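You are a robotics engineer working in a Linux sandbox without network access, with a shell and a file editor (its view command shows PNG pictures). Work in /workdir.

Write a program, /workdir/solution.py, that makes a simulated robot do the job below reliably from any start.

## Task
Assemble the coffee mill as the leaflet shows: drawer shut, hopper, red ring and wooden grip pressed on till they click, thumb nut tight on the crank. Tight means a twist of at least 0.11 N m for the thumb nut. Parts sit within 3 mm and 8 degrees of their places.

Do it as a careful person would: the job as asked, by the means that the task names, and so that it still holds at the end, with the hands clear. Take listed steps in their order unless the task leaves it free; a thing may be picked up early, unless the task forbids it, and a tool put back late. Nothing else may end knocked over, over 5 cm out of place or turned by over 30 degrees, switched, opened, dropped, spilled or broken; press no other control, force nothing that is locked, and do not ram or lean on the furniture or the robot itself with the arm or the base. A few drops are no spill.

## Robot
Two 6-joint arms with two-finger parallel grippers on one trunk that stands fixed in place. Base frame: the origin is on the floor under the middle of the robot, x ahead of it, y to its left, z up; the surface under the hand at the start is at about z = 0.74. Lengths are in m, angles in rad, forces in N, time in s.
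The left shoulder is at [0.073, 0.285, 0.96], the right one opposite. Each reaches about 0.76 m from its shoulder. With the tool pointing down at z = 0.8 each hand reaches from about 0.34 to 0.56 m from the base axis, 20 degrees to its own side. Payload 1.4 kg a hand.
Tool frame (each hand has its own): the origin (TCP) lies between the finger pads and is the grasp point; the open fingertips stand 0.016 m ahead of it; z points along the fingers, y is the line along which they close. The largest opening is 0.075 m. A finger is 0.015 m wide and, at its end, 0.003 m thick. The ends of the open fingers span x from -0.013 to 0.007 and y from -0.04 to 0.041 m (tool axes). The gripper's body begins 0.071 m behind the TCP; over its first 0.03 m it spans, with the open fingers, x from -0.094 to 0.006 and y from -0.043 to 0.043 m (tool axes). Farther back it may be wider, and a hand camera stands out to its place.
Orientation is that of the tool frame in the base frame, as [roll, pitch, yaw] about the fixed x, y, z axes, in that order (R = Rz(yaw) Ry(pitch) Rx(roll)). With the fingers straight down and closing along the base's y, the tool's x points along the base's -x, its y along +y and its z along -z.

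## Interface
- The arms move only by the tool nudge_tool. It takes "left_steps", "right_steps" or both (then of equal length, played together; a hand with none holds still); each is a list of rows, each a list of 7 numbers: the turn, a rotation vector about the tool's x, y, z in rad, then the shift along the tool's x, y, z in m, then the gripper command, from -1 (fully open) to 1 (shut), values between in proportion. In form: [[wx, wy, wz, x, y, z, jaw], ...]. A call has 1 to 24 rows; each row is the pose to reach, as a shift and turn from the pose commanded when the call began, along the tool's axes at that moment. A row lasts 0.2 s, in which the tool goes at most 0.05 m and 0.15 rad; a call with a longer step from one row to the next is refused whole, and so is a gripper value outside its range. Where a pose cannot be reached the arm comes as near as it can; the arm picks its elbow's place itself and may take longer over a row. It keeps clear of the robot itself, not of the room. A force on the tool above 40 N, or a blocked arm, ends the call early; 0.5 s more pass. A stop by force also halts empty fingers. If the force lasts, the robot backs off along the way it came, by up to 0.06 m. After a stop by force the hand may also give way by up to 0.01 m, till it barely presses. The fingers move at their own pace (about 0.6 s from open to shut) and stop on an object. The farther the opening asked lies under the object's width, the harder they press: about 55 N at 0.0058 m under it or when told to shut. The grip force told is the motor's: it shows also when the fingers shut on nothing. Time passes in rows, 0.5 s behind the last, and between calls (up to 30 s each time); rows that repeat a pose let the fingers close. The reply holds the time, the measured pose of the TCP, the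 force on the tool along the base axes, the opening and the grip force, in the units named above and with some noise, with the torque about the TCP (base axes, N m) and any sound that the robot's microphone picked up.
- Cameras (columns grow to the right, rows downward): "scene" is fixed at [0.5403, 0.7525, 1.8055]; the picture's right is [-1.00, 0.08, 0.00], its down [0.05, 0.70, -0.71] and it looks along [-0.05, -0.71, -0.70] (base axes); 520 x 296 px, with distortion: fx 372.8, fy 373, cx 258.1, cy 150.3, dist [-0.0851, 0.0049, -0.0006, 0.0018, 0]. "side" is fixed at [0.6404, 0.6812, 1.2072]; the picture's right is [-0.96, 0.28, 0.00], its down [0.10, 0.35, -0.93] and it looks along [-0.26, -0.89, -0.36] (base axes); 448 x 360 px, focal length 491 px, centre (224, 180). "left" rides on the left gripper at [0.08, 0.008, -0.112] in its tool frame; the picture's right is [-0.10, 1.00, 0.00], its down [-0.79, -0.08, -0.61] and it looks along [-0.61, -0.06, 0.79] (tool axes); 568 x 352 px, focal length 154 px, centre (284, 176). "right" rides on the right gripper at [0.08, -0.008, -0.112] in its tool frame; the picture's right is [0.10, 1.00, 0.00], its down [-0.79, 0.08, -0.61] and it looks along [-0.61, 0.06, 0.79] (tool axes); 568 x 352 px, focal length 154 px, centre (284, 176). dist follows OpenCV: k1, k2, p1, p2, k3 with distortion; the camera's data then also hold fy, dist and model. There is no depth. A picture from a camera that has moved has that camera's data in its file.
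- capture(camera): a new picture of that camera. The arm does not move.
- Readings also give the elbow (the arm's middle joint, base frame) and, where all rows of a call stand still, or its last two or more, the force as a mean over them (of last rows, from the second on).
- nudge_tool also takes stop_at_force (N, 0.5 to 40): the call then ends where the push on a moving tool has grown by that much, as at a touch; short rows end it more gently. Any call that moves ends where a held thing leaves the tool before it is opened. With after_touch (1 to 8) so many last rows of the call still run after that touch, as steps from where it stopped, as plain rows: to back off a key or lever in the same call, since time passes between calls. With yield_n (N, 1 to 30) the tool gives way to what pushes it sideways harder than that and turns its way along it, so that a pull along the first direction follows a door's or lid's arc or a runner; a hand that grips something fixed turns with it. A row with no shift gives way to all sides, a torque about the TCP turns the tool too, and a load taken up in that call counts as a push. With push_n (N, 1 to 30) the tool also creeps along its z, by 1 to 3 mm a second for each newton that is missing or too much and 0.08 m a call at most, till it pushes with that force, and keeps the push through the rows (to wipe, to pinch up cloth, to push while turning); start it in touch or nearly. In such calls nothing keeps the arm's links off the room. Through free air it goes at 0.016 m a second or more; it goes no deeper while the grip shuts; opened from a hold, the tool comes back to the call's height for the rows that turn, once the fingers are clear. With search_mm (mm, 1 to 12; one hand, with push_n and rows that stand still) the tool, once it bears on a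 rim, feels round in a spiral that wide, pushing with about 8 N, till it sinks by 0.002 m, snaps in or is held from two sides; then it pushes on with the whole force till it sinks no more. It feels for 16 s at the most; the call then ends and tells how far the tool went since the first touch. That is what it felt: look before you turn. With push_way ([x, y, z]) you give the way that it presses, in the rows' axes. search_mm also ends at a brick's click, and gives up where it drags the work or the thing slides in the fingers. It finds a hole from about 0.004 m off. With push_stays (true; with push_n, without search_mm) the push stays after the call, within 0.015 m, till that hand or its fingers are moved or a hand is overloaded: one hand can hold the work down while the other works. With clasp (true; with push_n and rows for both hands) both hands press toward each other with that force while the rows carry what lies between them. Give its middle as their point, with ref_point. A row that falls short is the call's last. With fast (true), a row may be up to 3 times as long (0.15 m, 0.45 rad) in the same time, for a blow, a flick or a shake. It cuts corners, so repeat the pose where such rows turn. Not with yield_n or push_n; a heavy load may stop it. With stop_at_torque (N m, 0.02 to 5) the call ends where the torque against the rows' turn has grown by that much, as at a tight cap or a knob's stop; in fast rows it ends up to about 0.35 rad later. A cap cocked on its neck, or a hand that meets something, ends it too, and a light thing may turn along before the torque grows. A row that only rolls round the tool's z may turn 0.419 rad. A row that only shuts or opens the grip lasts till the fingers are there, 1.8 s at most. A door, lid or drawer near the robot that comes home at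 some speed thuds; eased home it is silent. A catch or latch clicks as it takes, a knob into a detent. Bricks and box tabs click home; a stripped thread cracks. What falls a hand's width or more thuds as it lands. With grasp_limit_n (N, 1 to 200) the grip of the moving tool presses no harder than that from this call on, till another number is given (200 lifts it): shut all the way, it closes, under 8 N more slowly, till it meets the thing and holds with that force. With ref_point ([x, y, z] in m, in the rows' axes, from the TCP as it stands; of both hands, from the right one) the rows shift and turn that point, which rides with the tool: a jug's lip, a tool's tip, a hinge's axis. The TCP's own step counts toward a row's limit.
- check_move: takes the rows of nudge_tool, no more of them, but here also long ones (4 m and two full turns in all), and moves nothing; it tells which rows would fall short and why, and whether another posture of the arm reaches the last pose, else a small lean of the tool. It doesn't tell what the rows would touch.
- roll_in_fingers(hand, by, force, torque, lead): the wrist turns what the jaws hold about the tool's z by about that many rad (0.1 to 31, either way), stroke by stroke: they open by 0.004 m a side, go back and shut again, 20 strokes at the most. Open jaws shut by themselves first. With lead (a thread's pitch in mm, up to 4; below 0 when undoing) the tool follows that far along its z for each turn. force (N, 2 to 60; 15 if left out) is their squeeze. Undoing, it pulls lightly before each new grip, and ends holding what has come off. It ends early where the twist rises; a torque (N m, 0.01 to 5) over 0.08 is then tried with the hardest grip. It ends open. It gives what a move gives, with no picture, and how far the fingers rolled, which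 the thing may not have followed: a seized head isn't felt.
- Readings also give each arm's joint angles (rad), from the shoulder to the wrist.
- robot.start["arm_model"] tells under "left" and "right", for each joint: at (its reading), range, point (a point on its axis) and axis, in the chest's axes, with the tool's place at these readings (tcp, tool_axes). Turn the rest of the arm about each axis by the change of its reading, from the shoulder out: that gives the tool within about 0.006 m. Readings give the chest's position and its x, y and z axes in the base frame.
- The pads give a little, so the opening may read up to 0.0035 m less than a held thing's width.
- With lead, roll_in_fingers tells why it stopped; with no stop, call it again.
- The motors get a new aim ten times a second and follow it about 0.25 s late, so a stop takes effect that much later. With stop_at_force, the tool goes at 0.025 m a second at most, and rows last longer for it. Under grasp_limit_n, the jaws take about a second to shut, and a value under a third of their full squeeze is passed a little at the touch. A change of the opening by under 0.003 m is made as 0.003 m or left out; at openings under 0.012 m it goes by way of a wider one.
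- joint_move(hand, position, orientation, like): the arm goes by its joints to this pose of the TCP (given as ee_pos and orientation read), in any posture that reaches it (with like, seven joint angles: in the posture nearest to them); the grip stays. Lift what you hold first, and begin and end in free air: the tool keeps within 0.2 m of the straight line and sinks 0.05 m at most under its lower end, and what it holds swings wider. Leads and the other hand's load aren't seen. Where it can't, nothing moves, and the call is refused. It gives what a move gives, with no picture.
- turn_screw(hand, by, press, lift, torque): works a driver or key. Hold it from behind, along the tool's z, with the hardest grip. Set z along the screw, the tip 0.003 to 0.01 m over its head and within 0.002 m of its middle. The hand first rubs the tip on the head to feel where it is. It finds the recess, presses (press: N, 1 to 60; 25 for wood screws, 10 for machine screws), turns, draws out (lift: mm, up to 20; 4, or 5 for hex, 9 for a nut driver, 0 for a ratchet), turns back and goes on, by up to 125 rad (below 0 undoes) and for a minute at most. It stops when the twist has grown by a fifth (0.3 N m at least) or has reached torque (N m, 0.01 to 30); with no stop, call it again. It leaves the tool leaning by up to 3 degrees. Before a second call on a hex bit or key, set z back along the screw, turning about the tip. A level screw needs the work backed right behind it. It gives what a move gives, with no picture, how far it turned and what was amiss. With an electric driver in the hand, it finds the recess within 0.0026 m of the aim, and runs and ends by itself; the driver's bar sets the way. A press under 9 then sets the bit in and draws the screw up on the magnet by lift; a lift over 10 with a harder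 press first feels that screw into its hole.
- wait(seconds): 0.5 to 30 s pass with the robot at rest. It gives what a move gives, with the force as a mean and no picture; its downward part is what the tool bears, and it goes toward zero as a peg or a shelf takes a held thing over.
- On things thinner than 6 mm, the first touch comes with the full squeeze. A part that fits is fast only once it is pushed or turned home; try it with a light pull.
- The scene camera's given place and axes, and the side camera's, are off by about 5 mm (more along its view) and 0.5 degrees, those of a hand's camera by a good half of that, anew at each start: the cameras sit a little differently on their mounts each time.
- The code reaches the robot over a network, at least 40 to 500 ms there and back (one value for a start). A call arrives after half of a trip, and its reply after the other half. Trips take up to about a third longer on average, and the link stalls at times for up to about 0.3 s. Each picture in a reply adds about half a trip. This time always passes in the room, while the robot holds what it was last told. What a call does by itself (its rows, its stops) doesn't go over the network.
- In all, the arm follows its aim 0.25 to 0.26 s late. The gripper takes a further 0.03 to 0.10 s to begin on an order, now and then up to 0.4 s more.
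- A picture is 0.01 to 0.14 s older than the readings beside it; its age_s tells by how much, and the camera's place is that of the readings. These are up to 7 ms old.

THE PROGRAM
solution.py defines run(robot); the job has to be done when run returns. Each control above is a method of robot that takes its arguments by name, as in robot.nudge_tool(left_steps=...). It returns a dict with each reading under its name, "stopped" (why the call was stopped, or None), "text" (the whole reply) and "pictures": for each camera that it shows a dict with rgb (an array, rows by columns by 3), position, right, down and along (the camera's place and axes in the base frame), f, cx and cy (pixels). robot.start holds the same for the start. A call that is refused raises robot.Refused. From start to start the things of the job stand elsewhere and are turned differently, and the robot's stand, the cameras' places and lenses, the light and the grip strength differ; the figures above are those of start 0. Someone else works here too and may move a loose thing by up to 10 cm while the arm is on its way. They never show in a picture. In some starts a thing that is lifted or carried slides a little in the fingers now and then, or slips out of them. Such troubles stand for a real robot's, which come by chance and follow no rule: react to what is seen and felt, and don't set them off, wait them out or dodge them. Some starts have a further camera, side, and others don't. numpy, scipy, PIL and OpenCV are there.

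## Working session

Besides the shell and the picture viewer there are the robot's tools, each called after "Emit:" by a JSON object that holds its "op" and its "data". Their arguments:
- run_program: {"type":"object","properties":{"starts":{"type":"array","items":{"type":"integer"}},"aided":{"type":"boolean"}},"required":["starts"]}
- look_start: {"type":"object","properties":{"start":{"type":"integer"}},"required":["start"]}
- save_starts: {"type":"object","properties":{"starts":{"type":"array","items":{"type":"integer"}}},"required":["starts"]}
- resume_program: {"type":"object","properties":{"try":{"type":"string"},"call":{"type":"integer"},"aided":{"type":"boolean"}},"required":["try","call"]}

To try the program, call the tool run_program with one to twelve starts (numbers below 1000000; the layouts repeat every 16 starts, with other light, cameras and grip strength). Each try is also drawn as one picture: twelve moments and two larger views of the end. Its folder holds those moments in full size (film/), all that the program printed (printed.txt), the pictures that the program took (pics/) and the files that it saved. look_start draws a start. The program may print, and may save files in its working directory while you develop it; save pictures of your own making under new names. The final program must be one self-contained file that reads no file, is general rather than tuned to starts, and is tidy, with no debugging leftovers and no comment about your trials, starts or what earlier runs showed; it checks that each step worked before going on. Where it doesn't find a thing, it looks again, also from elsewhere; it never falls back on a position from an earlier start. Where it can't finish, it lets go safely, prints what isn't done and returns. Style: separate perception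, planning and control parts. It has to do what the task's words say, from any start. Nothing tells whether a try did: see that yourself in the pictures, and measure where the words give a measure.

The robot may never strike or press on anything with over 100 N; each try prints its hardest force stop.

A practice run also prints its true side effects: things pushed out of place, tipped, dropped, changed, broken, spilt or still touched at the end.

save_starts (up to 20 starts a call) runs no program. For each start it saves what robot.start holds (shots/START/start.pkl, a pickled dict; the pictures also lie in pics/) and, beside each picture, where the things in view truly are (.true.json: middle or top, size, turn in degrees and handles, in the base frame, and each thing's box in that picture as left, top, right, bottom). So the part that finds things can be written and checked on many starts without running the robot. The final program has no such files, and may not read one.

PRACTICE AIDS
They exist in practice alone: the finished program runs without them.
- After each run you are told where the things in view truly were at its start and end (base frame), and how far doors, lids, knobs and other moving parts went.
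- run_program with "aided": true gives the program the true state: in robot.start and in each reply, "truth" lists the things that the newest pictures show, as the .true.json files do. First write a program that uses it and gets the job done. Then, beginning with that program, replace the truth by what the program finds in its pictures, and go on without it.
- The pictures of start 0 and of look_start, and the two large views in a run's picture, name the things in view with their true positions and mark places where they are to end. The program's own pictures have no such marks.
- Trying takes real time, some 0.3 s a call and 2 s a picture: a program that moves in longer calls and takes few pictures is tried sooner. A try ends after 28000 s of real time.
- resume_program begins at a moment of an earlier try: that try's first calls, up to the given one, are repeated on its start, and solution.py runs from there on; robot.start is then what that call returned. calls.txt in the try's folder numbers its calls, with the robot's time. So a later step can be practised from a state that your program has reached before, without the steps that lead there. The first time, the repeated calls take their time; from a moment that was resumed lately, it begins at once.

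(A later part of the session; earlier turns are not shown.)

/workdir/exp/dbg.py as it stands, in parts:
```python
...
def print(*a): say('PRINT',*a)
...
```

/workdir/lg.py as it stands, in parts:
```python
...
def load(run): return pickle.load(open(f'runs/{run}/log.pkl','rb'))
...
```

```bash
cd /workdir; cat exp/x8.py; cat t34.py; wc -l src/*
```

```text
_is_tight=is_tight; FIRED=[]
def is_tight(twists):
    if not FIRED and _is_tight(twists): FIRED.append(len(twists)); say('FIRED')
    return bool(FIRED) and len(twists)>=FIRED[0]+8
import glob,re,sys
for d in sorted(glob.glob('runs/'+sys.argv[1])):
    t=open(d+'/out.txt').read(); print('==',d[5:], [x[-34:] for x in re.findall(r'PRINT Setback in trying to (.*)',t)], re.findall(r'inserted left (\S+) burr',t), re.findall(r'SUNK burr e-t (\[.*?\]).*foot (\d+)',t))
    t=t[t.find('run_down'):]; rows=[]; F=[]
    for l in t.split('\n'):
        m=re.search(r'twist \S+ Mz (\S+) .*?s-c (\S+) n-s (\S+).* F (\S+)',l)
        if m: rows.append([float(m[1]),int(m[2]),int(m[3]),'']); F.append(int(m[4]))
        elif 'FIRED' in l: rows[-1][3]='!'
        elif '>>' in l and 'snap' not in l: print(l)
    if not rows: continue
    stop=rows[-1][2]; k=next((i for i,r in enumerate(rows) if r[3]),len(rows)-1)
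    at=[abs((r[2]-stop+180)%360-180)<=1 and i>len(rows)-50 for i,r in enumerate(rows)]; a=max(min(at.index(True),k)-6,0)
    print('  n',len(rows),'F',min(F),max(F),' '.join('%.0f%s%s'%(r[0]*100,'(%d)'%r[1] if s else '',r[3]) for r,s in zip(rows[a:],at[a:])))
   382 src/a_geometry.py
   119 src/b_shapes.py
   474 src/c_tracking.py
   395 src/d_finding.py
   398 src/e_planning.py
   127 src/f_control.py
   337 src/g_handling.py
   489 src/h_assembly.py
  2721 total
```

```bash
cd /workdir && W=170 ./s.sh '040_start52' | head -30; grep -n "" runs/040_start52/out.txt | sed -n '1,10p' | cut -c1-200; cat o.sh; cat s.sh; cat exp/dbg.py | head -120
```

```text
== runs/040_start52
109 !! fit the burr: the burr is turned in the fingers
373 !! fit the crank: the crank doesn't go home
679 Not done: fit the crank, tighten the nut, put the grip on, press the grip home, point the crank
679 VERDICT dr 0,-20,10/0/0 bu 0,0,84/-1/0 sh 0,0,58/16/0 ho 0,0,84/0/0 ri 0,0,146/0/0 cr -57,210,0/34/0 nu -438,352,0/0/0 gr -110,-1,0/0/0
679 wall 1967 cpu 109
1: 28 STOCK missing [] 1 box yaw box e-t [-4.8  1.9  0.8] yaw -0 tilt 0/0 foot 0
2: 28 PICK box left cost 0.9 tilt 30 width 55 from [525.2  -1.1] goal [300.  25. 740.] yaw 180
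3: 41   lifted w 53.0 box e-t [-5.3  2.8  1.8] yaw -0 tilt 1/1 foot 32
4: 51 PICK drawer left cost 0.5 tilt 0 width 12 from [441.4 190.8] goal [301.7 158.7 751. ] yaw 180
5: 63   lifted w 11.3 drawer e-t [-4.3  4.3 -0.2] yaw 1 tilt 1/0 foot 38
6: 67   aligned [ 0.7 -0.4  0.7] drawer e-t [-6.   4.9  1.2] yaw -0 tilt 1/1 foot 14 box e-t [-5.2  3.7  0.3] y
7: 70   aligned [-0.1  0.7 -0.5] drawer e-t [-6.   4.3  1.1] yaw -0 tilt 1/1 foot 12 box e-t [-5.2  3.7  0.3] y
8: 79   inserted left 44.4 drawer e-t [-6.7  3.9  0.3] yaw 0 tilt 0/0 foot 10
9: 93   look left right left 0.48
10: 93 SHUT drawer e-t [-5.7  3.7  0.6] yaw -0 tilt 0/0 foot 10 [ 0.2 -0.7 -0.1]
#!/bin/bash
# o.sh RUNGLOB [from-call] [to-call]: compact out.txt ; X=regex to drop
for d in runs/$1; do echo "== $d"; grep -v '^    [a-z~^]\|^  File\|Traceback' $d/out.txt | grep -v "${X:-^$}" | awk -v a=${2:-0} -v b=${3:-99999} '($1+0>=a && $1+0<=b) || $1+0==0' | sed 's/  */ /g; s/ e-t / /g; s/\[ /[/g; s/ \]/]/g; s/PRINT //; s/Setback with/!!/' | uniq | cut -c1-${W:-150}; done
#!/bin/bash
for d in runs/$1; do echo "== $d"; grep "PRINT\|>>\|VERDICT\|run_down\|tighten [lr]\|pinch\|centre_sq\|turn_crank\|look_for\|wall\|Error\|DROPPED\|RAKE\|raked${2:+\\|$2}" $d/out.txt | grep -v 'heard: snap\|>> stopped' | sed 's/  */ /g; s/PRINT //; s/Setback in trying to/!!/; s/box \[.*//; s/; the commanded.*//' | uniq -f1 | cut -c1-${W:-200}; done


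# ---------------------------------------------------------------- development shim
import pickle, builtins, time, traceback, copy
np.set_printoptions(precision=1, suppress=True, linewidth=200)
NAMES={'mill box':'box','grounds drawer':'drawer','ring burr':'burr','burr shaft':'shaft','shaft block':'stand','crank':'crank','bean hopper':'hopper','grind ring':'ring','thumb nut':'nut','wooden grip':'grip','leaflet':'leaflet'}
PER={'stand':90,'hopper':180,'burr':180,'ring':1,'nut':1,'grip':1,'shaft':90}
_out=[]
def say(*a):
    if not _out: _out.append(open('out.txt','w'))
    builtins.print('%3d'%len(Spy.log),*a,file=_out[0],flush=True)
def print(*a): say('PRINT',*a)
def extra_text(r):
    return ' / '.join(l for l in r['text'].split('\n') if not l.startswith(('time','left_','right_','chest','taken','left joints allow','right joints allow')))
class Abort(BaseException): pass
class Spy:
    t0=None; limit=1300
    log=[]; truth={}; world=None; handler=None
    def __init__(s,robot):
        Spy.t0=time.time()
        try:
            import signal
            def stop(*a): raise Abort('alarm')
            signal.signal(signal.SIGALRM,stop); signal.alarm(4800)
        except Exception as e: say('no alarm',e)
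        s.robot=robot; s.start=robot.start; s.Refused=robot.Refused; s.note(robot.start)
    def note(s,r):
        for t in r.get('truth') or []: Spy.truth[NAMES.get(t['name'],t['name'])]=t
    def __getattr__(s,name):
        def call(**k):
            if len(Spy.log)>Spy.limit or time.time()-Spy.t0>4500: raise Abort('budget')
            r=getattr(s.robot,name)(**k); s.note(r)
            e={a:b for a,b in r.items() if a!='pictures'}
            e['pictures']={c:{**p,'rgb':cv2.imencode('.png',p['rgb'])[1]} for c,p in (r.get('pictures') or {}).items()}
            Spy.log.append(dict(call=name,args=k,reply=e,world=snapshot() if name=='capture' else None))
            if extra_text(r): say('   >>',extra_text(r)[:300])
            return r
        return call
    def dump(s):
        say('wall %.0f cpu %.0f'%(time.time()-Spy.t0,time.process_time()))
        w=Spy.world
        pickle.dump(dict(start=dict(s.start),log=Spy.log,table=np.packbits(w.table),fix=[b.pose for b in w.fixtures],marks=MARKS),open('log.pkl','wb'))
MARKS={}
def snapshot():
    w=Spy.world
    return None if w is None else dict(frames=[(None if f.parent is None else w.frames.index(f.parent),f.value) for f in w.frames],cov=w.cov.copy(),known=set(w.known),q={h:w.links[h].q for h in HANDS},opening=dict(w.opening))
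def versus(name):
    world=Spy.world
    if name not in Spy.truth: return name
    t=Spy.truth[name]; T=world.pose(name); c=apply(T,SHAPES[name].middle)
    return '%s e-t %s yaw %.0f tilt %.0f/%s foot %.0f'%(name,(c-t['centre'])*1e3,wrap(yaw_of(T)-t['yaw']*DEG,PER.get(name,360)*DEG)/DEG,lean_of(T)/DEG,t['tilt'],(t['foot_top_z'][0]-TABLE_Z)*1e3)
def describe(name,p):
    T=p.goal@p.grasp.tool
    return f"{name} {p.hand} cost {p.cost:.1f} tilt {np.degrees(np.arctan2(-T[2,0],-T[2,2])):.0f} width {p.grasp.width*1e3:.0f} from {Spy.world.pose(name)[:2,3]*1e3} goal {p.goal[:3,3]*1e3} yaw {np.degrees(yaw_of(p.goal)):.0f}"
def hook(cls,method,before=None,after=None):
    f=getattr(cls,method)
    def g(s,*a,**k):
        if before: before(s,*a)
        r=f(s,*a,**k)
        if after: after(s,r,*a)
        return r
    setattr(cls,method,g)
def tru():
    t=Spy.truth
    if 'nut' not in t or 'shaft' not in t: return ''
    return 'nutz %.0f c %.0f s-c %.0f n-s %.0f tilt %s box %s %s'%(t['nut']['foot_top_z'][0]*1e3-740,t['crank']['yaw'],wrap(t['shaft']['yaw']-t['crank']['yaw'],90),wrap(t['nut']['yaw']-t['shaft']['yaw'],360),t['crank']['tilt'],t['box']['centre'][:2],t['box']['yaw'])
def verdict():
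    t=Spy.truth
    if len(t)<9: return ''
    b=t['box']; R=rot_z(b['yaw']*DEG); o=[]
    for n in ('drawer','burr','shaft','hopper','ring','crank','nut','grip'):
        p=(np.array(t[n]['centre'])-b['centre'])@R*1e3
        o.append('%s %.0f,%.0f,%.0f/%.0f/%s'%(n[:2],p[0],p[1],t[n]['foot_top_z'][0]*1e3-740,wrap(t[n]['yaw']-b['yaw'],PER.get(n,360)),t[n]['tilt']))
    return ' '.join(o)
def _init(s,r,*a): Spy.world=s.world; Spy.handler=s
hook(Handler,'__init__',after=_init)
def _look(s,r,*c):
    bad=' '.join('%s %.2f'%(k,v) for k,v in s.matches.items() if v<.55)
    if bad: say('  look',*c,bad)
hook(Lookout,'look',after=_look)
hook(Lookout,'try_find',after=lambda s,r,n,v,f: say('  find','%.2f col %.2f'%(r,f.score),len(v),versus(n)) if f.score and (len(Spy.log)>45 or r<.7) else None)
_sc=[]
hook(Finder,'outline_scores',after=lambda s,r,n,v,p: len(p)==1 and _sc.append('%d:%d'%(round(lean_of(p[0])/DEG),r[0])))
hook(Lookout,'reconsider',before=lambda *a: _sc.clear(),after=lambda s,r,n,v: say('  flip [%s]'%' '.join(_sc),versus(n)))
hook(Lookout,'take_stock',after=lambda s,r,v: say('STOCK missing',s.world.missing(),len(s.world.fixtures),'box yaw',versus('box')))
hook(Handler,'pick',before=lambda s,n,p: say('PICK',describe(n,p)),after=lambda s,r,n,p: say('  lifted w %.1f'%(s.held.arm.opening*1e3),versus(n)))
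hook(Handler,'align',after=lambda s,r,target,*a: say('  aligned',difference(s.world.pose(s.held.name),target())[:3]*1e3,versus(s.held.name),versus('box')[:26]))
hook(Handler,'insert',after=lambda s,r,*a: say('  inserted left %.1f'%(r*1e3),versus(s.held.name)))
hook(Handler,'let_sink',after=lambda s,r: say('  SUNK',versus(s.held.name)))
hook(Assembly,'check_seated',after=lambda s,r,n: say('SEATED',versus(n),'match %.2f'%s.handler.lookout.matches.get(n,-1),s.offset(n,'box',0)*1e3))
hook(Assembly,'shut_drawer',after=lambda s,r: say('SHUT',versus('drawer'),s.offset('drawer','box',DRAWER_HOME)*1e3))
hook(Wrench,'twist',after=lambda s,r: say('    twist %.3f Mz %.2f'%(0,r),tru(),'oz %.1f F %.0f'%((s.other.tool[2,3]-s.hub()[2])*1e3,s.world.readings[s.other.hand+'_wrist_force'][2])))
hook(Wrench,'find_crank',after=lambda s,r,*a: say('    crank %.1f'%(r/DEG),tru(),versus('crank')))
for m in ('catch_crank','run_down','tighten','let_go_of_crank','pinch','turn_crank','take_crank','look_for_crank'): hook(Wrench,m,after=lambda s,r,*a,m=m: say(' ',m,*((s.arm.hand,'w %.1f'%(s.other.opening*1e3)) if hasattr(s,'arm') else ()),tru()))
_attempt=attempt
def attempt(handler,name,*a):
    MARKS[name]=dict(snapshot(),call=len(Spy.log),arms={h:(a.aim,a.droop,a.jaw) for h,a in handler.arms.items()})
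    if name==STOP_AT: raise Abort('stop at')
    return _attempt(handler,name,*a)
STOP_AT=None
_run=run
def run(robot):
    spy=Spy(robot)
    try: _run(spy)
    except BaseException: say(traceback.format_exc())
    say('VERDICT',verdict()); spy.dump()
```

```bash
cd /workdir && ./o.sh 040_start52 300 420 | cut -c1-230 | head -70
```

```text
== runs/040_start52
303 inserted left 0.7 ring [-5.3 3.5 -0.6] yaw -0 tilt 0/0 foot 147
308 >> heard: snap
314 SEATED ring [-5.1 3.2 -0.5] yaw -0 tilt 0/0 foot 146 match 0.98 [-0.2 0.1 145.8]
314 PICK crank right cost 0.3 tilt 12 width 11 from [424.6 -196.5] goal [301.8 25.1 899.6] yaw 29
328 lifted w 10.9 crank [-5.4 -1.8 -5.2] yaw -179 tilt 4/0 foot 40
355 aligned [0.5 -0.1 -0.7] crank [-5.7 2.3 -0.1] yaw -179 tilt 0/2 foot 186 box [-5.4 2.9 0.4] y
372 inserted left 7.4 crank [-4.8 -0.6 -0.6] yaw -179 tilt 2/3 foot 164
373 Setback in trying to fit the crank: the crank doesn't go home
376 PICK crank right cost 0.0 tilt 12 width 11 from [300.6 24.7] goal [301.6 24.8 899.6] yaw 29
377 lifted w 10.9 crank [-5.8 1.3 -0.2] yaw -179 tilt 1/2 foot 255
385 aligned [0.4 0. 0.3] crank [-5.1 1.7 -0.3] yaw -179 tilt 0/1 foot 186 box [-5.4 2.8 0.4] y
402 inserted left 7.4 crank [-5.3 0.5 0.4] yaw -179 tilt 2/3 foot 164
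403 Setback in trying to fit the crank: the crank doesn't go home
406 PICK crank right cost 0.0 tilt 12 width 11 from [301. 25.] goal [301.5 24.8 899.7] yaw 29
407 lifted w 10.9 crank [-5.6 0.7 0.1] yaw -179 tilt 1/2 foot 256
414 aligned [0.4 -0.3 -0.] crank [-5.2 2.4 -0.5] yaw -178 tilt 0/1 foot 186 box [-5.5 2.7 0.4] y
```

```bash
cd /workdir && ./o.sh 040_start52 100 315 | cut -c1-200 | head -60; ./o.sh 040_start52 640 700 | cut -c1-200 | tail -14
```

```text
== runs/040_start52
104 lifted w 36.7 burr [-5.4 3.4 1.2] yaw -0 tilt 2/0 foot 38
109 Setback in trying to fit the burr: the burr is turned in the fingers
112 PICK burr left cost 1.5 tilt 12 width 38 from [304.2 24.] goal [480. 150. 740.] yaw 30
113 lifted w 36.7 burr [-5.3 3.9 -0.1] yaw 17 tilt 2/2 foot 230
122 PICK burr left cost 0.0 tilt 12 width 38 from [481. 149.4] goal [301.4 25. 824.6] yaw -0
133 lifted w 36.3 burr [-5.2 4.1 1.8] yaw 17 tilt 1/0 foot 37
137 Setback in trying to fit the burr: the burr is turned in the fingers
140 PICK burr left cost 0.0 tilt 12 width 38 from [304.7 22.8] goal [301.5 24.9 824.5] yaw -0
141 lifted w 36.3 burr [-4.5 4. -0.3] yaw 1 tilt 2/2 foot 233
159 aligned [-0. -0.4 0.] burr [-5.6 3.5 -0.2] yaw 1 tilt 0/0 foot 102 box [-5.5 2.9 0.3] y
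164 inserted left -0.5 burr [-6. 2.9 -0.7] yaw 1 tilt 0/1 foot 84
169 SEATED burr [-5.2 3.1 -0.] yaw 0 tilt 1/0 foot 84 match 0.89 [-0.1 -0. 83.6]
169 PICK shaft left cost 0.7 tilt 30 width 8 from [609. 138.] goal [301.7 25. 798.1] yaw -60
185 lifted w 7.0 shaft [-3.9 3.9 0.6] yaw -0 tilt 0/0 foot 43
192 aligned [0.9 0.9 1.9] shaft [-5.8 3.2 0.7] yaw 1 tilt 0/0 foot 114 box [-5.4 3. 0.3] y
205 aligned [-0.1 -0.2 0.] shaft [-5.5 2.9 -0.1] yaw 1 tilt 0/0 foot 90 box [-5.3 3. 0.3] y
208 inserted left -0.2 shaft [-4.8 2.8 -0.3] yaw 1 tilt 0/0 foot 58
213 SEATED shaft [-5.2 2.8 -0.5] yaw 1 tilt 0/0 foot 58 match 0.83 [0.2 0.2 57.7]
213 PICK hopper right cost 0.9 tilt 18 width 17 from [572.8 -261.2] goal [301.8 25.1 824.5] yaw 180
229 lifted w 16.4 hopper [-4.8 1.6 -0.3] yaw -0 tilt 0/0 foot 37
240 aligned [0.1 1.1 2.2] hopper [-6.3 3.6 0.5] yaw -1 tilt 0/0 foot 195 box [-5.6 3.1 0.3] y
253 aligned [0.7 0.6 0.] hopper [-5.9 4.1 0.3] yaw 0 tilt 0/0 foot 144 box [-5.7 3. 0.3] y
259 inserted left 0.8 hopper [-5.6 3.1 -0.8] yaw -0 tilt 0/1 foot 85
264 >> heard: snap
270 SEATED hopper [-6.1 3.2 0.] yaw -0 tilt 0/0 foot 84 match 0.92 [0.3 -0.3 84.1]
270 PICK ring left cost 0.8 tilt 12 width 29 from [349. -79.6] goal [301.2 24.7 886.] yaw 59
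282 lifted w 28.5 ring [-5.8 2.2 -0.6] yaw -0 tilt 1/0 foot 38
298 aligned [0.3 0.4 0.3] ring [-5.1 3.1 -0.] yaw -0 tilt 0/0 foot 188 box [-5.4 3. 0.3] y
303 inserted left 0.7 ring [-5.3 3.5 -0.6] yaw -0 tilt 0/0 foot 147
308 >> heard: snap
314 SEATED ring [-5.1 3.2 -0.5] yaw -0 tilt 0/0 foot 146 match 0.98 [-0.2 0.1 145.8]
314 PICK crank right cost 0.3 tilt 12 width 11 from [424.6 -196.5] goal [301.8 25.1 899.6] yaw 29
== runs/040_start52
642 PICK crank right cost 0.3 tilt 24 width 11 from [299.7 21.] goal [301.1 24.7 899.8] yaw 30
644 lifted w 10.9 crank [-5.2 0.6 -0.6] yaw -179 tilt 1/1 foot 255
655 aligned [-0.6 0.3 0.3] crank [-5.9 1.6 0.] yaw -179 tilt 0/0 foot 187 box [-5.5 2.7 0.4] y
663 inserted left 21.6 crank [-5.5 0.9 0.4] yaw -179 tilt 0/1 foot 181
664 Setback in trying to fit the crank: the crank doesn't go home
667 PICK crank right cost 0.5 tilt 24 width 11 from [299.8 23.] goal [330.2 -197.2 740.] yaw 30
669 lifted w 10.9 crank [-5. 0.6 -0.8] yaw -179 tilt 0/1 foot 253
679 Not done: fit the crank, tighten the nut, put the grip on, press the grip home, point the crank
679 VERDICT dr 0,-20,10/0/0 bu 0,0,84/-1/0 sh 0,0,58/16/0 ho 0,0,84/0/0 ri 0,0,146/0/0 cr -57,210,0/34/0 nu -438,352,0/0/0 gr -110,-1,0/0/0
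679 wall 1967 cpu 109
```

```bash
cd /workdir && cat src/g_handling.py
```

```text
# ======================================================================================
# Control: handling things
# ======================================================================================

Hold = namedtuple("Hold", "name arm grasp")
SURVEY = np.array([(-0.35, 0.1, 1.5, 1.0, 1.8, -0.4), (0.2, 0.25, 1.35, 0.9, 1.2, 0.5),
                   (0.6, -0.1, 1.8, 0.85, 1.57, 0), (0.85, 0.15, 1.55, 1.3, 1.57, -0.3)])
WIGGLE_PERIODS, WIGGLE_PHASES = np.array([6, 6, 5, 9, 11, 12]), np.array([np.pi / 2, 0, 0, 0, 0, 0])


def is_displaced(name, T, before):
    step = difference(T, before)
    spun = 0 if name in ROUND else norm(step[3:])
    return norm(step[:3]) > 12 * MM or max(spun, norm(T[:3, 2] - before[:3, 2])) > 15 * DEG


class Handler:
    """Finds things, picks them up, brings them into line and lets them go."""

    def __init__(self, robot):
        self.world = World(robot.start)
        self.lookout, self.planner = Lookout(robot, self.world), Planner(self.world)
        self.arms = {}
        for hand in HANDS:
            self.arms[hand] = Arm(robot, self.world, hand, self.arms)
        self.first_views = [View(name, picture, robot.start) for name, picture in robot.start["pictures"].items()]
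        self.held = None

    def look(self, *cameras):
        """Follows the things. If one seems gone, looks again with all cameras, and goes on only if it is still there."""
        world, lookout = self.world, self.lookout
        places = {name: world.pose(name) for name in world.loose() if name in world.known}
        views = lookout.look(*cameras)
        if doubted := [name for name in places if name not in world.known]:
            more = views + lookout.shoot(*(name for name in world.cameras if name not in cameras))
            lookout.review(more)
            lookout.locate(more, PLAIN)
            for name in doubted:
                if name not in world.known or is_displaced(name, world.pose(name), places[name]):
                    raise Setback("the %s isn't where it was" % name)
        return views

    def travel(self, arm, q, opening=None):
        if opening is not None and abs(arm.opening - opening) > 2 * MM:
            arm.open_to(opening)
        load = self.held.name if self.held and self.held.arm is arm else None
        arm.follow(self.planner.path(arm.hand, q, load), (22 if load else 36) * MM)

    def park(self, arm):
        if np.abs(arm.q - REST).max() > 0.1:
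            try:
                self.travel(arm, REST)
            except NoWay:
                self.travel(self.arms[OTHER[arm.hand]], REST)
                self.travel(arm, REST)

    def free_arms(self):
        return [arm for arm in self.arms.values() if not self.held or self.held.arm is not arm]

    def survey(self):
        """Pictures of the whole table from all sides."""
        lookout, views = self.lookout, []
        for arm in self.arms.values():
            self.park(arm)
        for arm in self.free_arms():
            arm.set_jaw(FULL_OPENING)
            for k in np.flatnonzero(self.planner.clearance(arm.hand, SURVEY, FULL_OPENING) >= TRAVEL_GAP):
                self.travel(arm, SURVEY[k])
                views += lookout.shoot(arm.hand, *([] if k % 3 else ["scene"]))
            self.park(arm)
        return sorted(self.glance() + views, key=lambda view: view.camera != "scene")

    def take_stock(self):
        self.lookout.take_stock(self.survey() + self.first_views)

    def find_missing(self):
        """Looks from where the hands are, then from near where the thing last was, then all over the table."""
        world, lookout, views = self.world, self.lookout, []
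        for source, least in ((self.glance, PLAIN), (self.peer, LIKELY), (self.survey, LIKELY), *[(list, POSSIBLE)] * 3):
            if lost := world.missing():
                views += source()
                lookout.review(views)
                lookout.locate(views, least)
                for name in lost:
                    if name in TOPPLED and name in world.known:
                        views += self.inspect(name)

    def glance(self):
        return self.lookout.shoot(*self.lookout.fixed_cameras, *HANDS)

    def inspect(self, name):
        """A close look from two sides, to tell whether a part is there and how it lies."""
        middle, views = apply(self.world.pose(name), SHAPES[name].middle), []
        arm = min(self.free_arms(), key=lambda arm: norm(middle - ARM_BASE[arm.hand]))
        with contextlib.suppress(NoWay):
            self.park(self.arms[OTHER[arm.hand]])
            for across in bearing(arm.hand, middle) + np.array([-45, 45]) * DEG:
                self.travel(arm, self.planner.viewpoint(arm.hand, middle, [name], 0.6, across), FULL_OPENING)
                views += self.lookout.shoot(arm.hand)
        if views:
            self.lookout.reconsider(name, views)
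        return views

    def peer(self):
        name, views = self.world.missing()[0], []
        spot = np.r_[self.world.pose(name)[:2, 3], TABLE_Z + 20 * MM]
        anywhere_near = [(Shape(drum(170, (0, 130), TABLE)), shift(spot))]
        for arm in self.free_arms():
            with contextlib.suppress(NoWay):
                self.travel(arm, self.planner.viewpoint(arm.hand, spot, [], 0.9, keep_clear=anywhere_near))
                views += self.lookout.shoot(arm.hand)
                self.park(arm)
        return views + self.lookout.shoot(*self.lookout.fixed_cameras)

    def write_off(self, name):
        """The thing is loose from now on, and has to be found anew."""
        self.world.put(name, self.world.pose(name), np.ones(6))
        self.world.forget(name)

    def recover(self):
        """After a setback: a dropped part written off, the hands up and out of touch."""
        if self.held:
            name, arm, grasp = self.held
            arm.bear(arm.load)
            if arm.opening < max(grasp.width / 4, 1.2 * MM):
                self.write_off(name)
                self.held, arm.load = None, 0.0
        for arm in sorted(self.arms.values(), key=lambda arm: -arm.tool[2, 3]):
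            if np.abs(arm.q - REST).max() > 0.1:
                if arm in self.free_arms() and arm.jaw > 0.99:
                    arm.open_to(arm.opening + 20 * MM)
                with contextlib.suppress(NoWay):
                    self.rise(arm)
        for arm in self.free_arms():
            if arm.jaw > -1:
                arm.open_to(FULL_OPENING)

    def rise(self, arm):
        if abs(arm.tool[2, 1]) > 0.85 and arm in self.free_arms():
            arm.slide(arm.tool @ BACK_OFF)
        tools = raised(arm.tool, np.arange(0, 0.111, 0.01))
        q = arm.joints_for(tools)
        gap = gaps(self.world.arm_shapes(arm.hand, q, arm.opening), self.world.arm_bodies(OTHER[arm.hand]), TRAVEL_GAP)
        usable = (joint_room(q) > LEAST_ROOM) & (tools[:, 2, 3] < TABLE_Z + 0.28) & (gap > min(gap[0] - MM, ARM_GAP))
        arm.slide(tools[np.cumprod(usable[1:]).sum()])

    def tool_for(self, T):
        """The tool pose that brings the held thing to T."""
        return T @ inv(self.world.pose(self.held.name)) @ self.held.arm.tool

    def reach_for(self, name, arm, grasp):
        """Brings the open fingers round the part, looking on the way."""
        world, place = self.world, self.world.pose(name)
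        self.travel(arm, arm.joints_for(raised(place @ grasp.approach, LIFT)), grasp.opening)
        for height, tolerance, tries in ((LIFT, 2 * MM, 1), (0, MM, 4)):
            world.loosen(name, spread(1, 0, 0, 0.5))
            views = self.look(arm.hand)
            self.lookout.mend_spin(name, views if height else [], 3.5)
            if self.lookout.matches.get(name, 1) < HARDLY_SEEN:
                self.write_off(name)
            if name not in world.known or is_displaced(name, world.pose(name), place):
                raise Setback("the %s isn't as it was" % name)
            arm.settle(raised(world.pose(name) @ grasp.approach, height), tolerance, tries)
            if height:
                arm.slide(raised(world.pose(name) @ grasp.approach, 3 * MM))

    def pick(self, name, plan):
        world, arm, grasp = self.world, self.arms[plan.hand], plan.grasp
        self.park(self.arms[OTHER[arm.hand]])
        if self.held:
            return
        try:
            self.reach_for(name, arm, grasp)
        except NoWay:
            self.planner.ways_barred[name, arm.hand] += 1 + self.planner.ways_barred[name, arm.hand]
            self.planner.discourage(name, grasp)
            raise
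        arm.open_to(0, GENTLE_SQUEEZE if name in ROUND + TWO_ENDED and grasp.width > 15 * MM else FULL_SQUEEZE)
        if not max(grasp.width - 4.5 * MM, 0.8 * MM) < arm.opening < grasp.width + 5 * MM:
            world.loosen(name, spread(4, 0, 0, 8))
            self.planner.discourage(name, grasp)
            if name in TOPPLED and name in world.loose():
                self.write_off(name)
            raise Setback("the fingers didn't get the %s" % name)
        world.put(name, world.pose(name) @ grasp.approach @ inv(grasp.tool), spread(1.3, 1, 1, 3), world.tools[arm.hand])
        self.held, top = Hold(name, arm, grasp), raised(arm.tool, LIFT)
        arm.bear(sum(WEIGHT[part] for part in world.group(name)))
        arm.slide(top)
        arm.settle(top, 3 * MM, 2)
        self.check_hold()

    def check_hold(self, *more_cameras):
        name, arm, grasp = self.held
        if arm.opening < max(grasp.width / 4, 0.8 * MM):
            raise Setback("the %s has slipped out" % name)
        self.world.loosen(name, spread(0.3, 0.3, 0.3, 0.3))
        return self.look(arm.hand, *more_cameras)

    def let_sink(self):
        """Lets the held part sink into its seat where the fingers can't follow, and takes it again."""
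        name, arm, grasp = self.held
        arm.bear(0)
        arm.open_to(grasp.opening)
        arm.open_to(0)
        arm.bear(WEIGHT[name])
        self.world.loosen(name, spread(1, 4, 1, 2))
        self.check_hold(OTHER[arm.hand])

    def carry(self, T):
        self.travel(self.held.arm, self.held.arm.joints_for(self.tool_for(T)))

    def set_down(self, goal):
        name, arm, _ = self.held
        self.carry(raised(goal, LIFT))
        self.check_hold()
        arm.settle(self.tool_for(raised(goal, LIFT)), 3 * MM, 2)
        arm.slide(self.tool_for(raised(goal, 6 * MM)))
        arm.slide(self.tool_for(raised(goal, -2 * MM)), 2 * MM)
        arm.bear(0)
        self.release(settled(name, self.world.pose(name)), spread(2 + 3 * (lean_of(goal) > 0), 0.1, 0.02, 2))
        if abs(nearest_rest(name, lean_of(goal)).lean - lean_of(goal)) > DEG:
            self.write_off(name)
        self.look(arm.hand)

    def release(self, place, sigma, on=None, rise=LIFT):
        name, arm, grasp = self.held
        self.world.put(name, place, sigma, self.world.things.get(on))
        self.held = None
        arm.open_to(grasp.opening)
        arm.slide(raised(arm.tool, rise))

    def rake(self, name):
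        hand, start, end = self.planner.rake(name)
        arm, place = self.arms[hand], self.world.pose(name)
        self.park(self.arms[OTHER[hand]])
        self.travel(arm, arm.joints_for(raised(start, LIFT)), 0)
        self.look(hand)
        mended = shift((self.world.pose(name) - place)[:3, 3])
        arm.slide(mended @ start, 4 * MM)
        arm.settle(mended @ start, 2 * MM, 2)
        self.write_off(name)
        arm.slide(mended @ end, 4 * MM, -UP)
        arm.slide(raised(end, LIFT))

    def move(self, name, plan):
        if not np.isfinite(plan.cost):
            if name in self.world.loose() and not self.held:
                self.rake(name)
            raise NoWay("no grasp for the %s where it was" % name)
        self.pick(name, plan)
        self.set_down(plan.goal)
        self.find_missing()
        if name not in self.world.known:
            raise Setback("the %s is lost" % name)

    def put_away(self):
        """Frees the hand that holds something. An upright shaft goes back into its stand."""
        name, arm, _ = self.held
        plan = self.planner.stopover(name)
        if name != "shaft" or np.isfinite(plan.cost):
            return self.move(name, plan)

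        def place(height):
            return raised(self.world.pose("stand") @ SHAFT_IN_STAND, height) @ pose(rot_z(turn))

        turn = (bearing(arm.hand, self.world.pose("stand")[:3, 3]) - bearing(arm.hand, arm.tool[:3, 3])
                + yaw_of(self.world.pose(name)) - yaw_of(self.world.pose("stand")))
        self.carry(place(LIFT))
        self.align(functools.partial(place, 25 * MM), MM)
        self.insert(place, MM, -UP, np.array([2 * MM, 2 * MM, 0, 0, 0, 0]))
        arm.bear(0)
        self.release(place(0), spread(0.5, 0.3, 0.7, 3), "stand")

    def fetch(self, name, goals, rise, touching=(), hands=HANDS):
        """Takes the part so that it can be fitted at one of the goals, by way of the table if need be; tells which."""
        world, planner = self.world, self.planner
        for _ in range(6):
            costs = planner.fitting_costs(name, goals, rise, touching, hands)
            plan = planner.transfer(name, goals, costs)
            if plan.cost > (20 if name == "shaft" else 1.5):
                detour = planner.stopover(name, costs, [(BOX_ROOM, world.pose("box"))])
                if not detour.cost + 0.5 >= plan.cost or np.isinf(plan.cost):
                    self.move(name, detour)
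                    continue
            self.pick(name, plan)
            return np.abs(goals - plan.goal).sum((1, 2)).argmin()
        raise NoWay("no grasp by which the %s can be fitted" % name)

    def watch(self, point, names, places):
        """Brings the free hand's camera to see `point` from the side, clear of the held part's coming places."""
        world, arm = self.world, self.held.arm
        other, sight = self.arms[OTHER[arm.hand]], point - world.cameras[arm.hand].pose[:3, 3]
        taken = [piece for T in places for piece in world.arm_shapes(arm.hand, arm.joints_for(self.tool_for(T)), 0.05)]
        other.set_jaw(FULL_OPENING)
        with contextlib.suppress(NoWay):
            self.travel(other, self.planner.viewpoint(other.hand, point, names, 0.3, np.arctan2(*sight[1::-1]), taken))

    def align(self, target, tolerance, *more_cameras):
        """Looks and corrects till the held part is at target()."""
        arm = self.held.arm
        if arm.squeeze < FULL_SQUEEZE:
            arm.open_to(0)
        for _ in range(4):
            views = self.check_hold(*more_cameras)
            if arm.miss(self.tool_for(target())) < 1.3 * tolerance:
                break
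            arm.settle(self.tool_for(target()), tolerance, 5)
        return views

    def insert(self, place, end, force, swing, pivot=(0, 0, 0)):
        """Moves the held part along place(distance to go) as far as `end`; tells what is left to go.

        Where it sticks, it is pushed with `force` and wiggled about the pivot by growing multiples of `swing`.
        """
        name, arm, _ = self.held
        way, pivot = unit(place(0)[:3, 3] - place(10 * MM)[:3, 3]), shift(pivot)
        rows, effort = np.arange(1, ROWS_PER_CALL + 1)[:, None], 0
        wiggle = np.sin(2 * np.pi * rows / WIGGLE_PERIODS + WIGGLE_PHASES) * np.abs(np.sin(np.pi * rows / len(rows))) ** 0.5

        def to_go():
            return (place(0)[:3, 3] - self.world.pose(name)[:3, 3]) @ way

        for _ in range(30):
            left = to_go()
            if left < end + (2 * MM if effort > 1 else 0) or effort > 4:
                break
            if effort:
                poses = [place(left) @ twisted(pivot, step) @ inv(pivot) for step in effort * wiggle * swing]
                q = arm.joints_for(self.tool_for(np.array(poses)))
                arm.play(arm.aims_for(q) + arm.strain(q, force))
            else:
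                distances = np.linspace(left, max(left - 12 * MM, end - 3 * MM), 9)[1:]
                arm.play(arm.leading_aims([self.tool_for(place(distance)) for distance in distances]))
            effort = effort + 1 if left - to_go() < (2 if effort else 6) * MM else 0
        return to_go()
```

```bash
cd /workdir && cat pc.py; cat > t35.py <<'E'
import pickle,sys,numpy as np
L=pickle.load(open('runs/%s/log.pkl'%sys.argv[1],'rb'))['log']; last=None
for i,e in enumerate(L):
    t={x['name']:x for x in e['reply'].get('truth') or []}
    if 'burr shaft' in t and 'crank' in t and int(sys.argv[2])<=i<=int(sys.argv[3]):
        s,c=t['burr shaft'],t['crank']
        now=(round(s['yaw']),round(c['yaw']),round(c['foot_top_z'][0]*1e3-740),c['tilt'])
        if now!=last: print(i+1,now,end='; ')
        last=now
E
python t35.py 040_start52 160 480
```

```text
import sys
from lg2 import *
d=load(sys.argv[1]); a,b=int(sys.argv[2]),int(sys.argv[3]); names=sys.argv[4].split(',')
for i in range(a-1,b):
    l=d['log'][i]
    if l['call']=='capture': print(i+1,'cap',l['args']['camera']); continue
    r=l['reply']; t=truth_at(d,i); h=[k for k in l['args'] if k.endswith('steps')][0][:-6]
    T=read_pose(r,h)
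    print(i+1,h[0],len(l['args'][h+'_steps']),(T[:3,3]*1e3-[0,0,740]).round(0),'yaw %.0f w %.1f'%(yaw_of(T)/DEG,r[h+'_grip_width']*1e3),'F',np.round(r[h+'_wrist_force']),' | '.join('%s %s %.0f/%s'%(n[:3],(np.array(t[n]['centre'])*1e3-[0,0,740]).round(0),t[n]['yaw'],t[n]['tilt']) for n in names))
161 (-106, 106, 0, 0); 186 (-149, 106, 0, 0); 190 (-151, 106, 0, 0); 327 (-151, 106, 40, 0); 329 (-151, 166, 156, 2); 330 (-151, -152, 199, 5); 335 (-151, -152, 188, 3); 336 (-151, -152, 186, 4); 338 (-151, -152, 187, 4); 339 (-151, -152, 188, 4); 342 (-151, -152, 185, 2); 344 (-151, -152, 186, 2); 345 (-151, -152, 187, 2); 346 (-151, -152, 185, 2); 349 (-151, -152, 186, 2); 350 (-151, -152, 188, 2); 351 (-151, -152, 187, 2); 352 (-151, -152, 186, 2); 356 (-151, -152, 181, 1); 357 (-151, -153, 180, 2); 362 (-150, -153, 179, 3); 363 (-154, -153, 175, 3); 364 (-153, -152, 166, 3); 365 (-153, -152, 167, 2); 366 (-152, -153, 166, 3); 367 (-152, -153, 165, 3); 368 (-151, -153, 166, 3); 369 (-158, -153, 169, 2); 370 (-160, -153, 168, 1); 371 (-164, -153, 167, 3); 372 (-164, -153, 164, 3); 373 (-164, -152, 184, 3); 374 (-164, -152, 185, 2); 376 (-164, -152, 255, 2); 378 (-164, -152, 196, 3); 382 (-164, -152, 185, 1); 383 (-164, -152, 186, 1); 386 (-164, -152, 181, 1); 387 (-164, -152, 180, 2); 388 (-164, -153, 180, 2); 392 (-165, -153, 180, 2); 393 (-165, -153, 173, 3); 394 (-165, -152, 166, 2); 395 (-165, -152, 167, 2); 396 (-165, -152, 166, 3); 397 (-165, -152, 165, 3); 398 (-165, -152, 166, 3); 399 (-168, -152, 166, 4); 400 (-168, -153, 167, 2); 401 (-168, -153, 167, 3); 402 (-165, -152, 164, 3); 403 (-164, -152, 183, 3); 404 (-164, -152, 183, 2); 406 (-164, -152, 255, 2); 407 (-164, -152, 256, 2); 408 (-164, -152, 196, 3); 412 (-164, -152, 186, 1); 415 (-164, -152, 181, 0); 416 (-164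, -152, 180, 2); 417 (-164, -152, 179, 2); 418 (-164, -152, 180, 2); 419 (-164, -153, 179, 3); 421 (-165, -153, 178, 3); 422 (-165, -153, 179, 3); 423 (-165, -152, 184, 3); 424 (-165, -152, 185, 3); 426 (-165, -152, 256, 3); 428 (-165, -152, 197, 3); 432 (-165, -151, 186, 1); 436 (-165, -151, 187, 1); 437 (-165, -151, 188, 1); 438 (-165, -152, 187, 1); 439 (-165, -152, 186, 1); 442 (-165, -151, 181, 1); 443 (-165, -152, 180, 1); 444 (-165, -153, 180, 2); 445 (-165, -152, 180, 2); 446 (-165, -153, 179, 2); 449 (-165, -153, 179, 3); 450 (-165, -152, 187, 2); 453 (-165, -152, 257, 2); 455 (-165, -152, 197, 3); 456 (-165, -152, 196, 3); 459 (-165, -152, 186, 1); 463 (-165, -152, 187, 0); 467 (-165, -152, 181, 1); 470 (-165, -152, 180, 1); 472 (-165, -153, 180, 1); 473 (-165, -152, 180, 1); 474 (-165, -153, 179, 2); 475 (-165, -152, 179, 2); 476 (-165, -152, 184, 2); 479 (-165, -152, 255, 2); 481 (-165, -152, 196, 2); 
```

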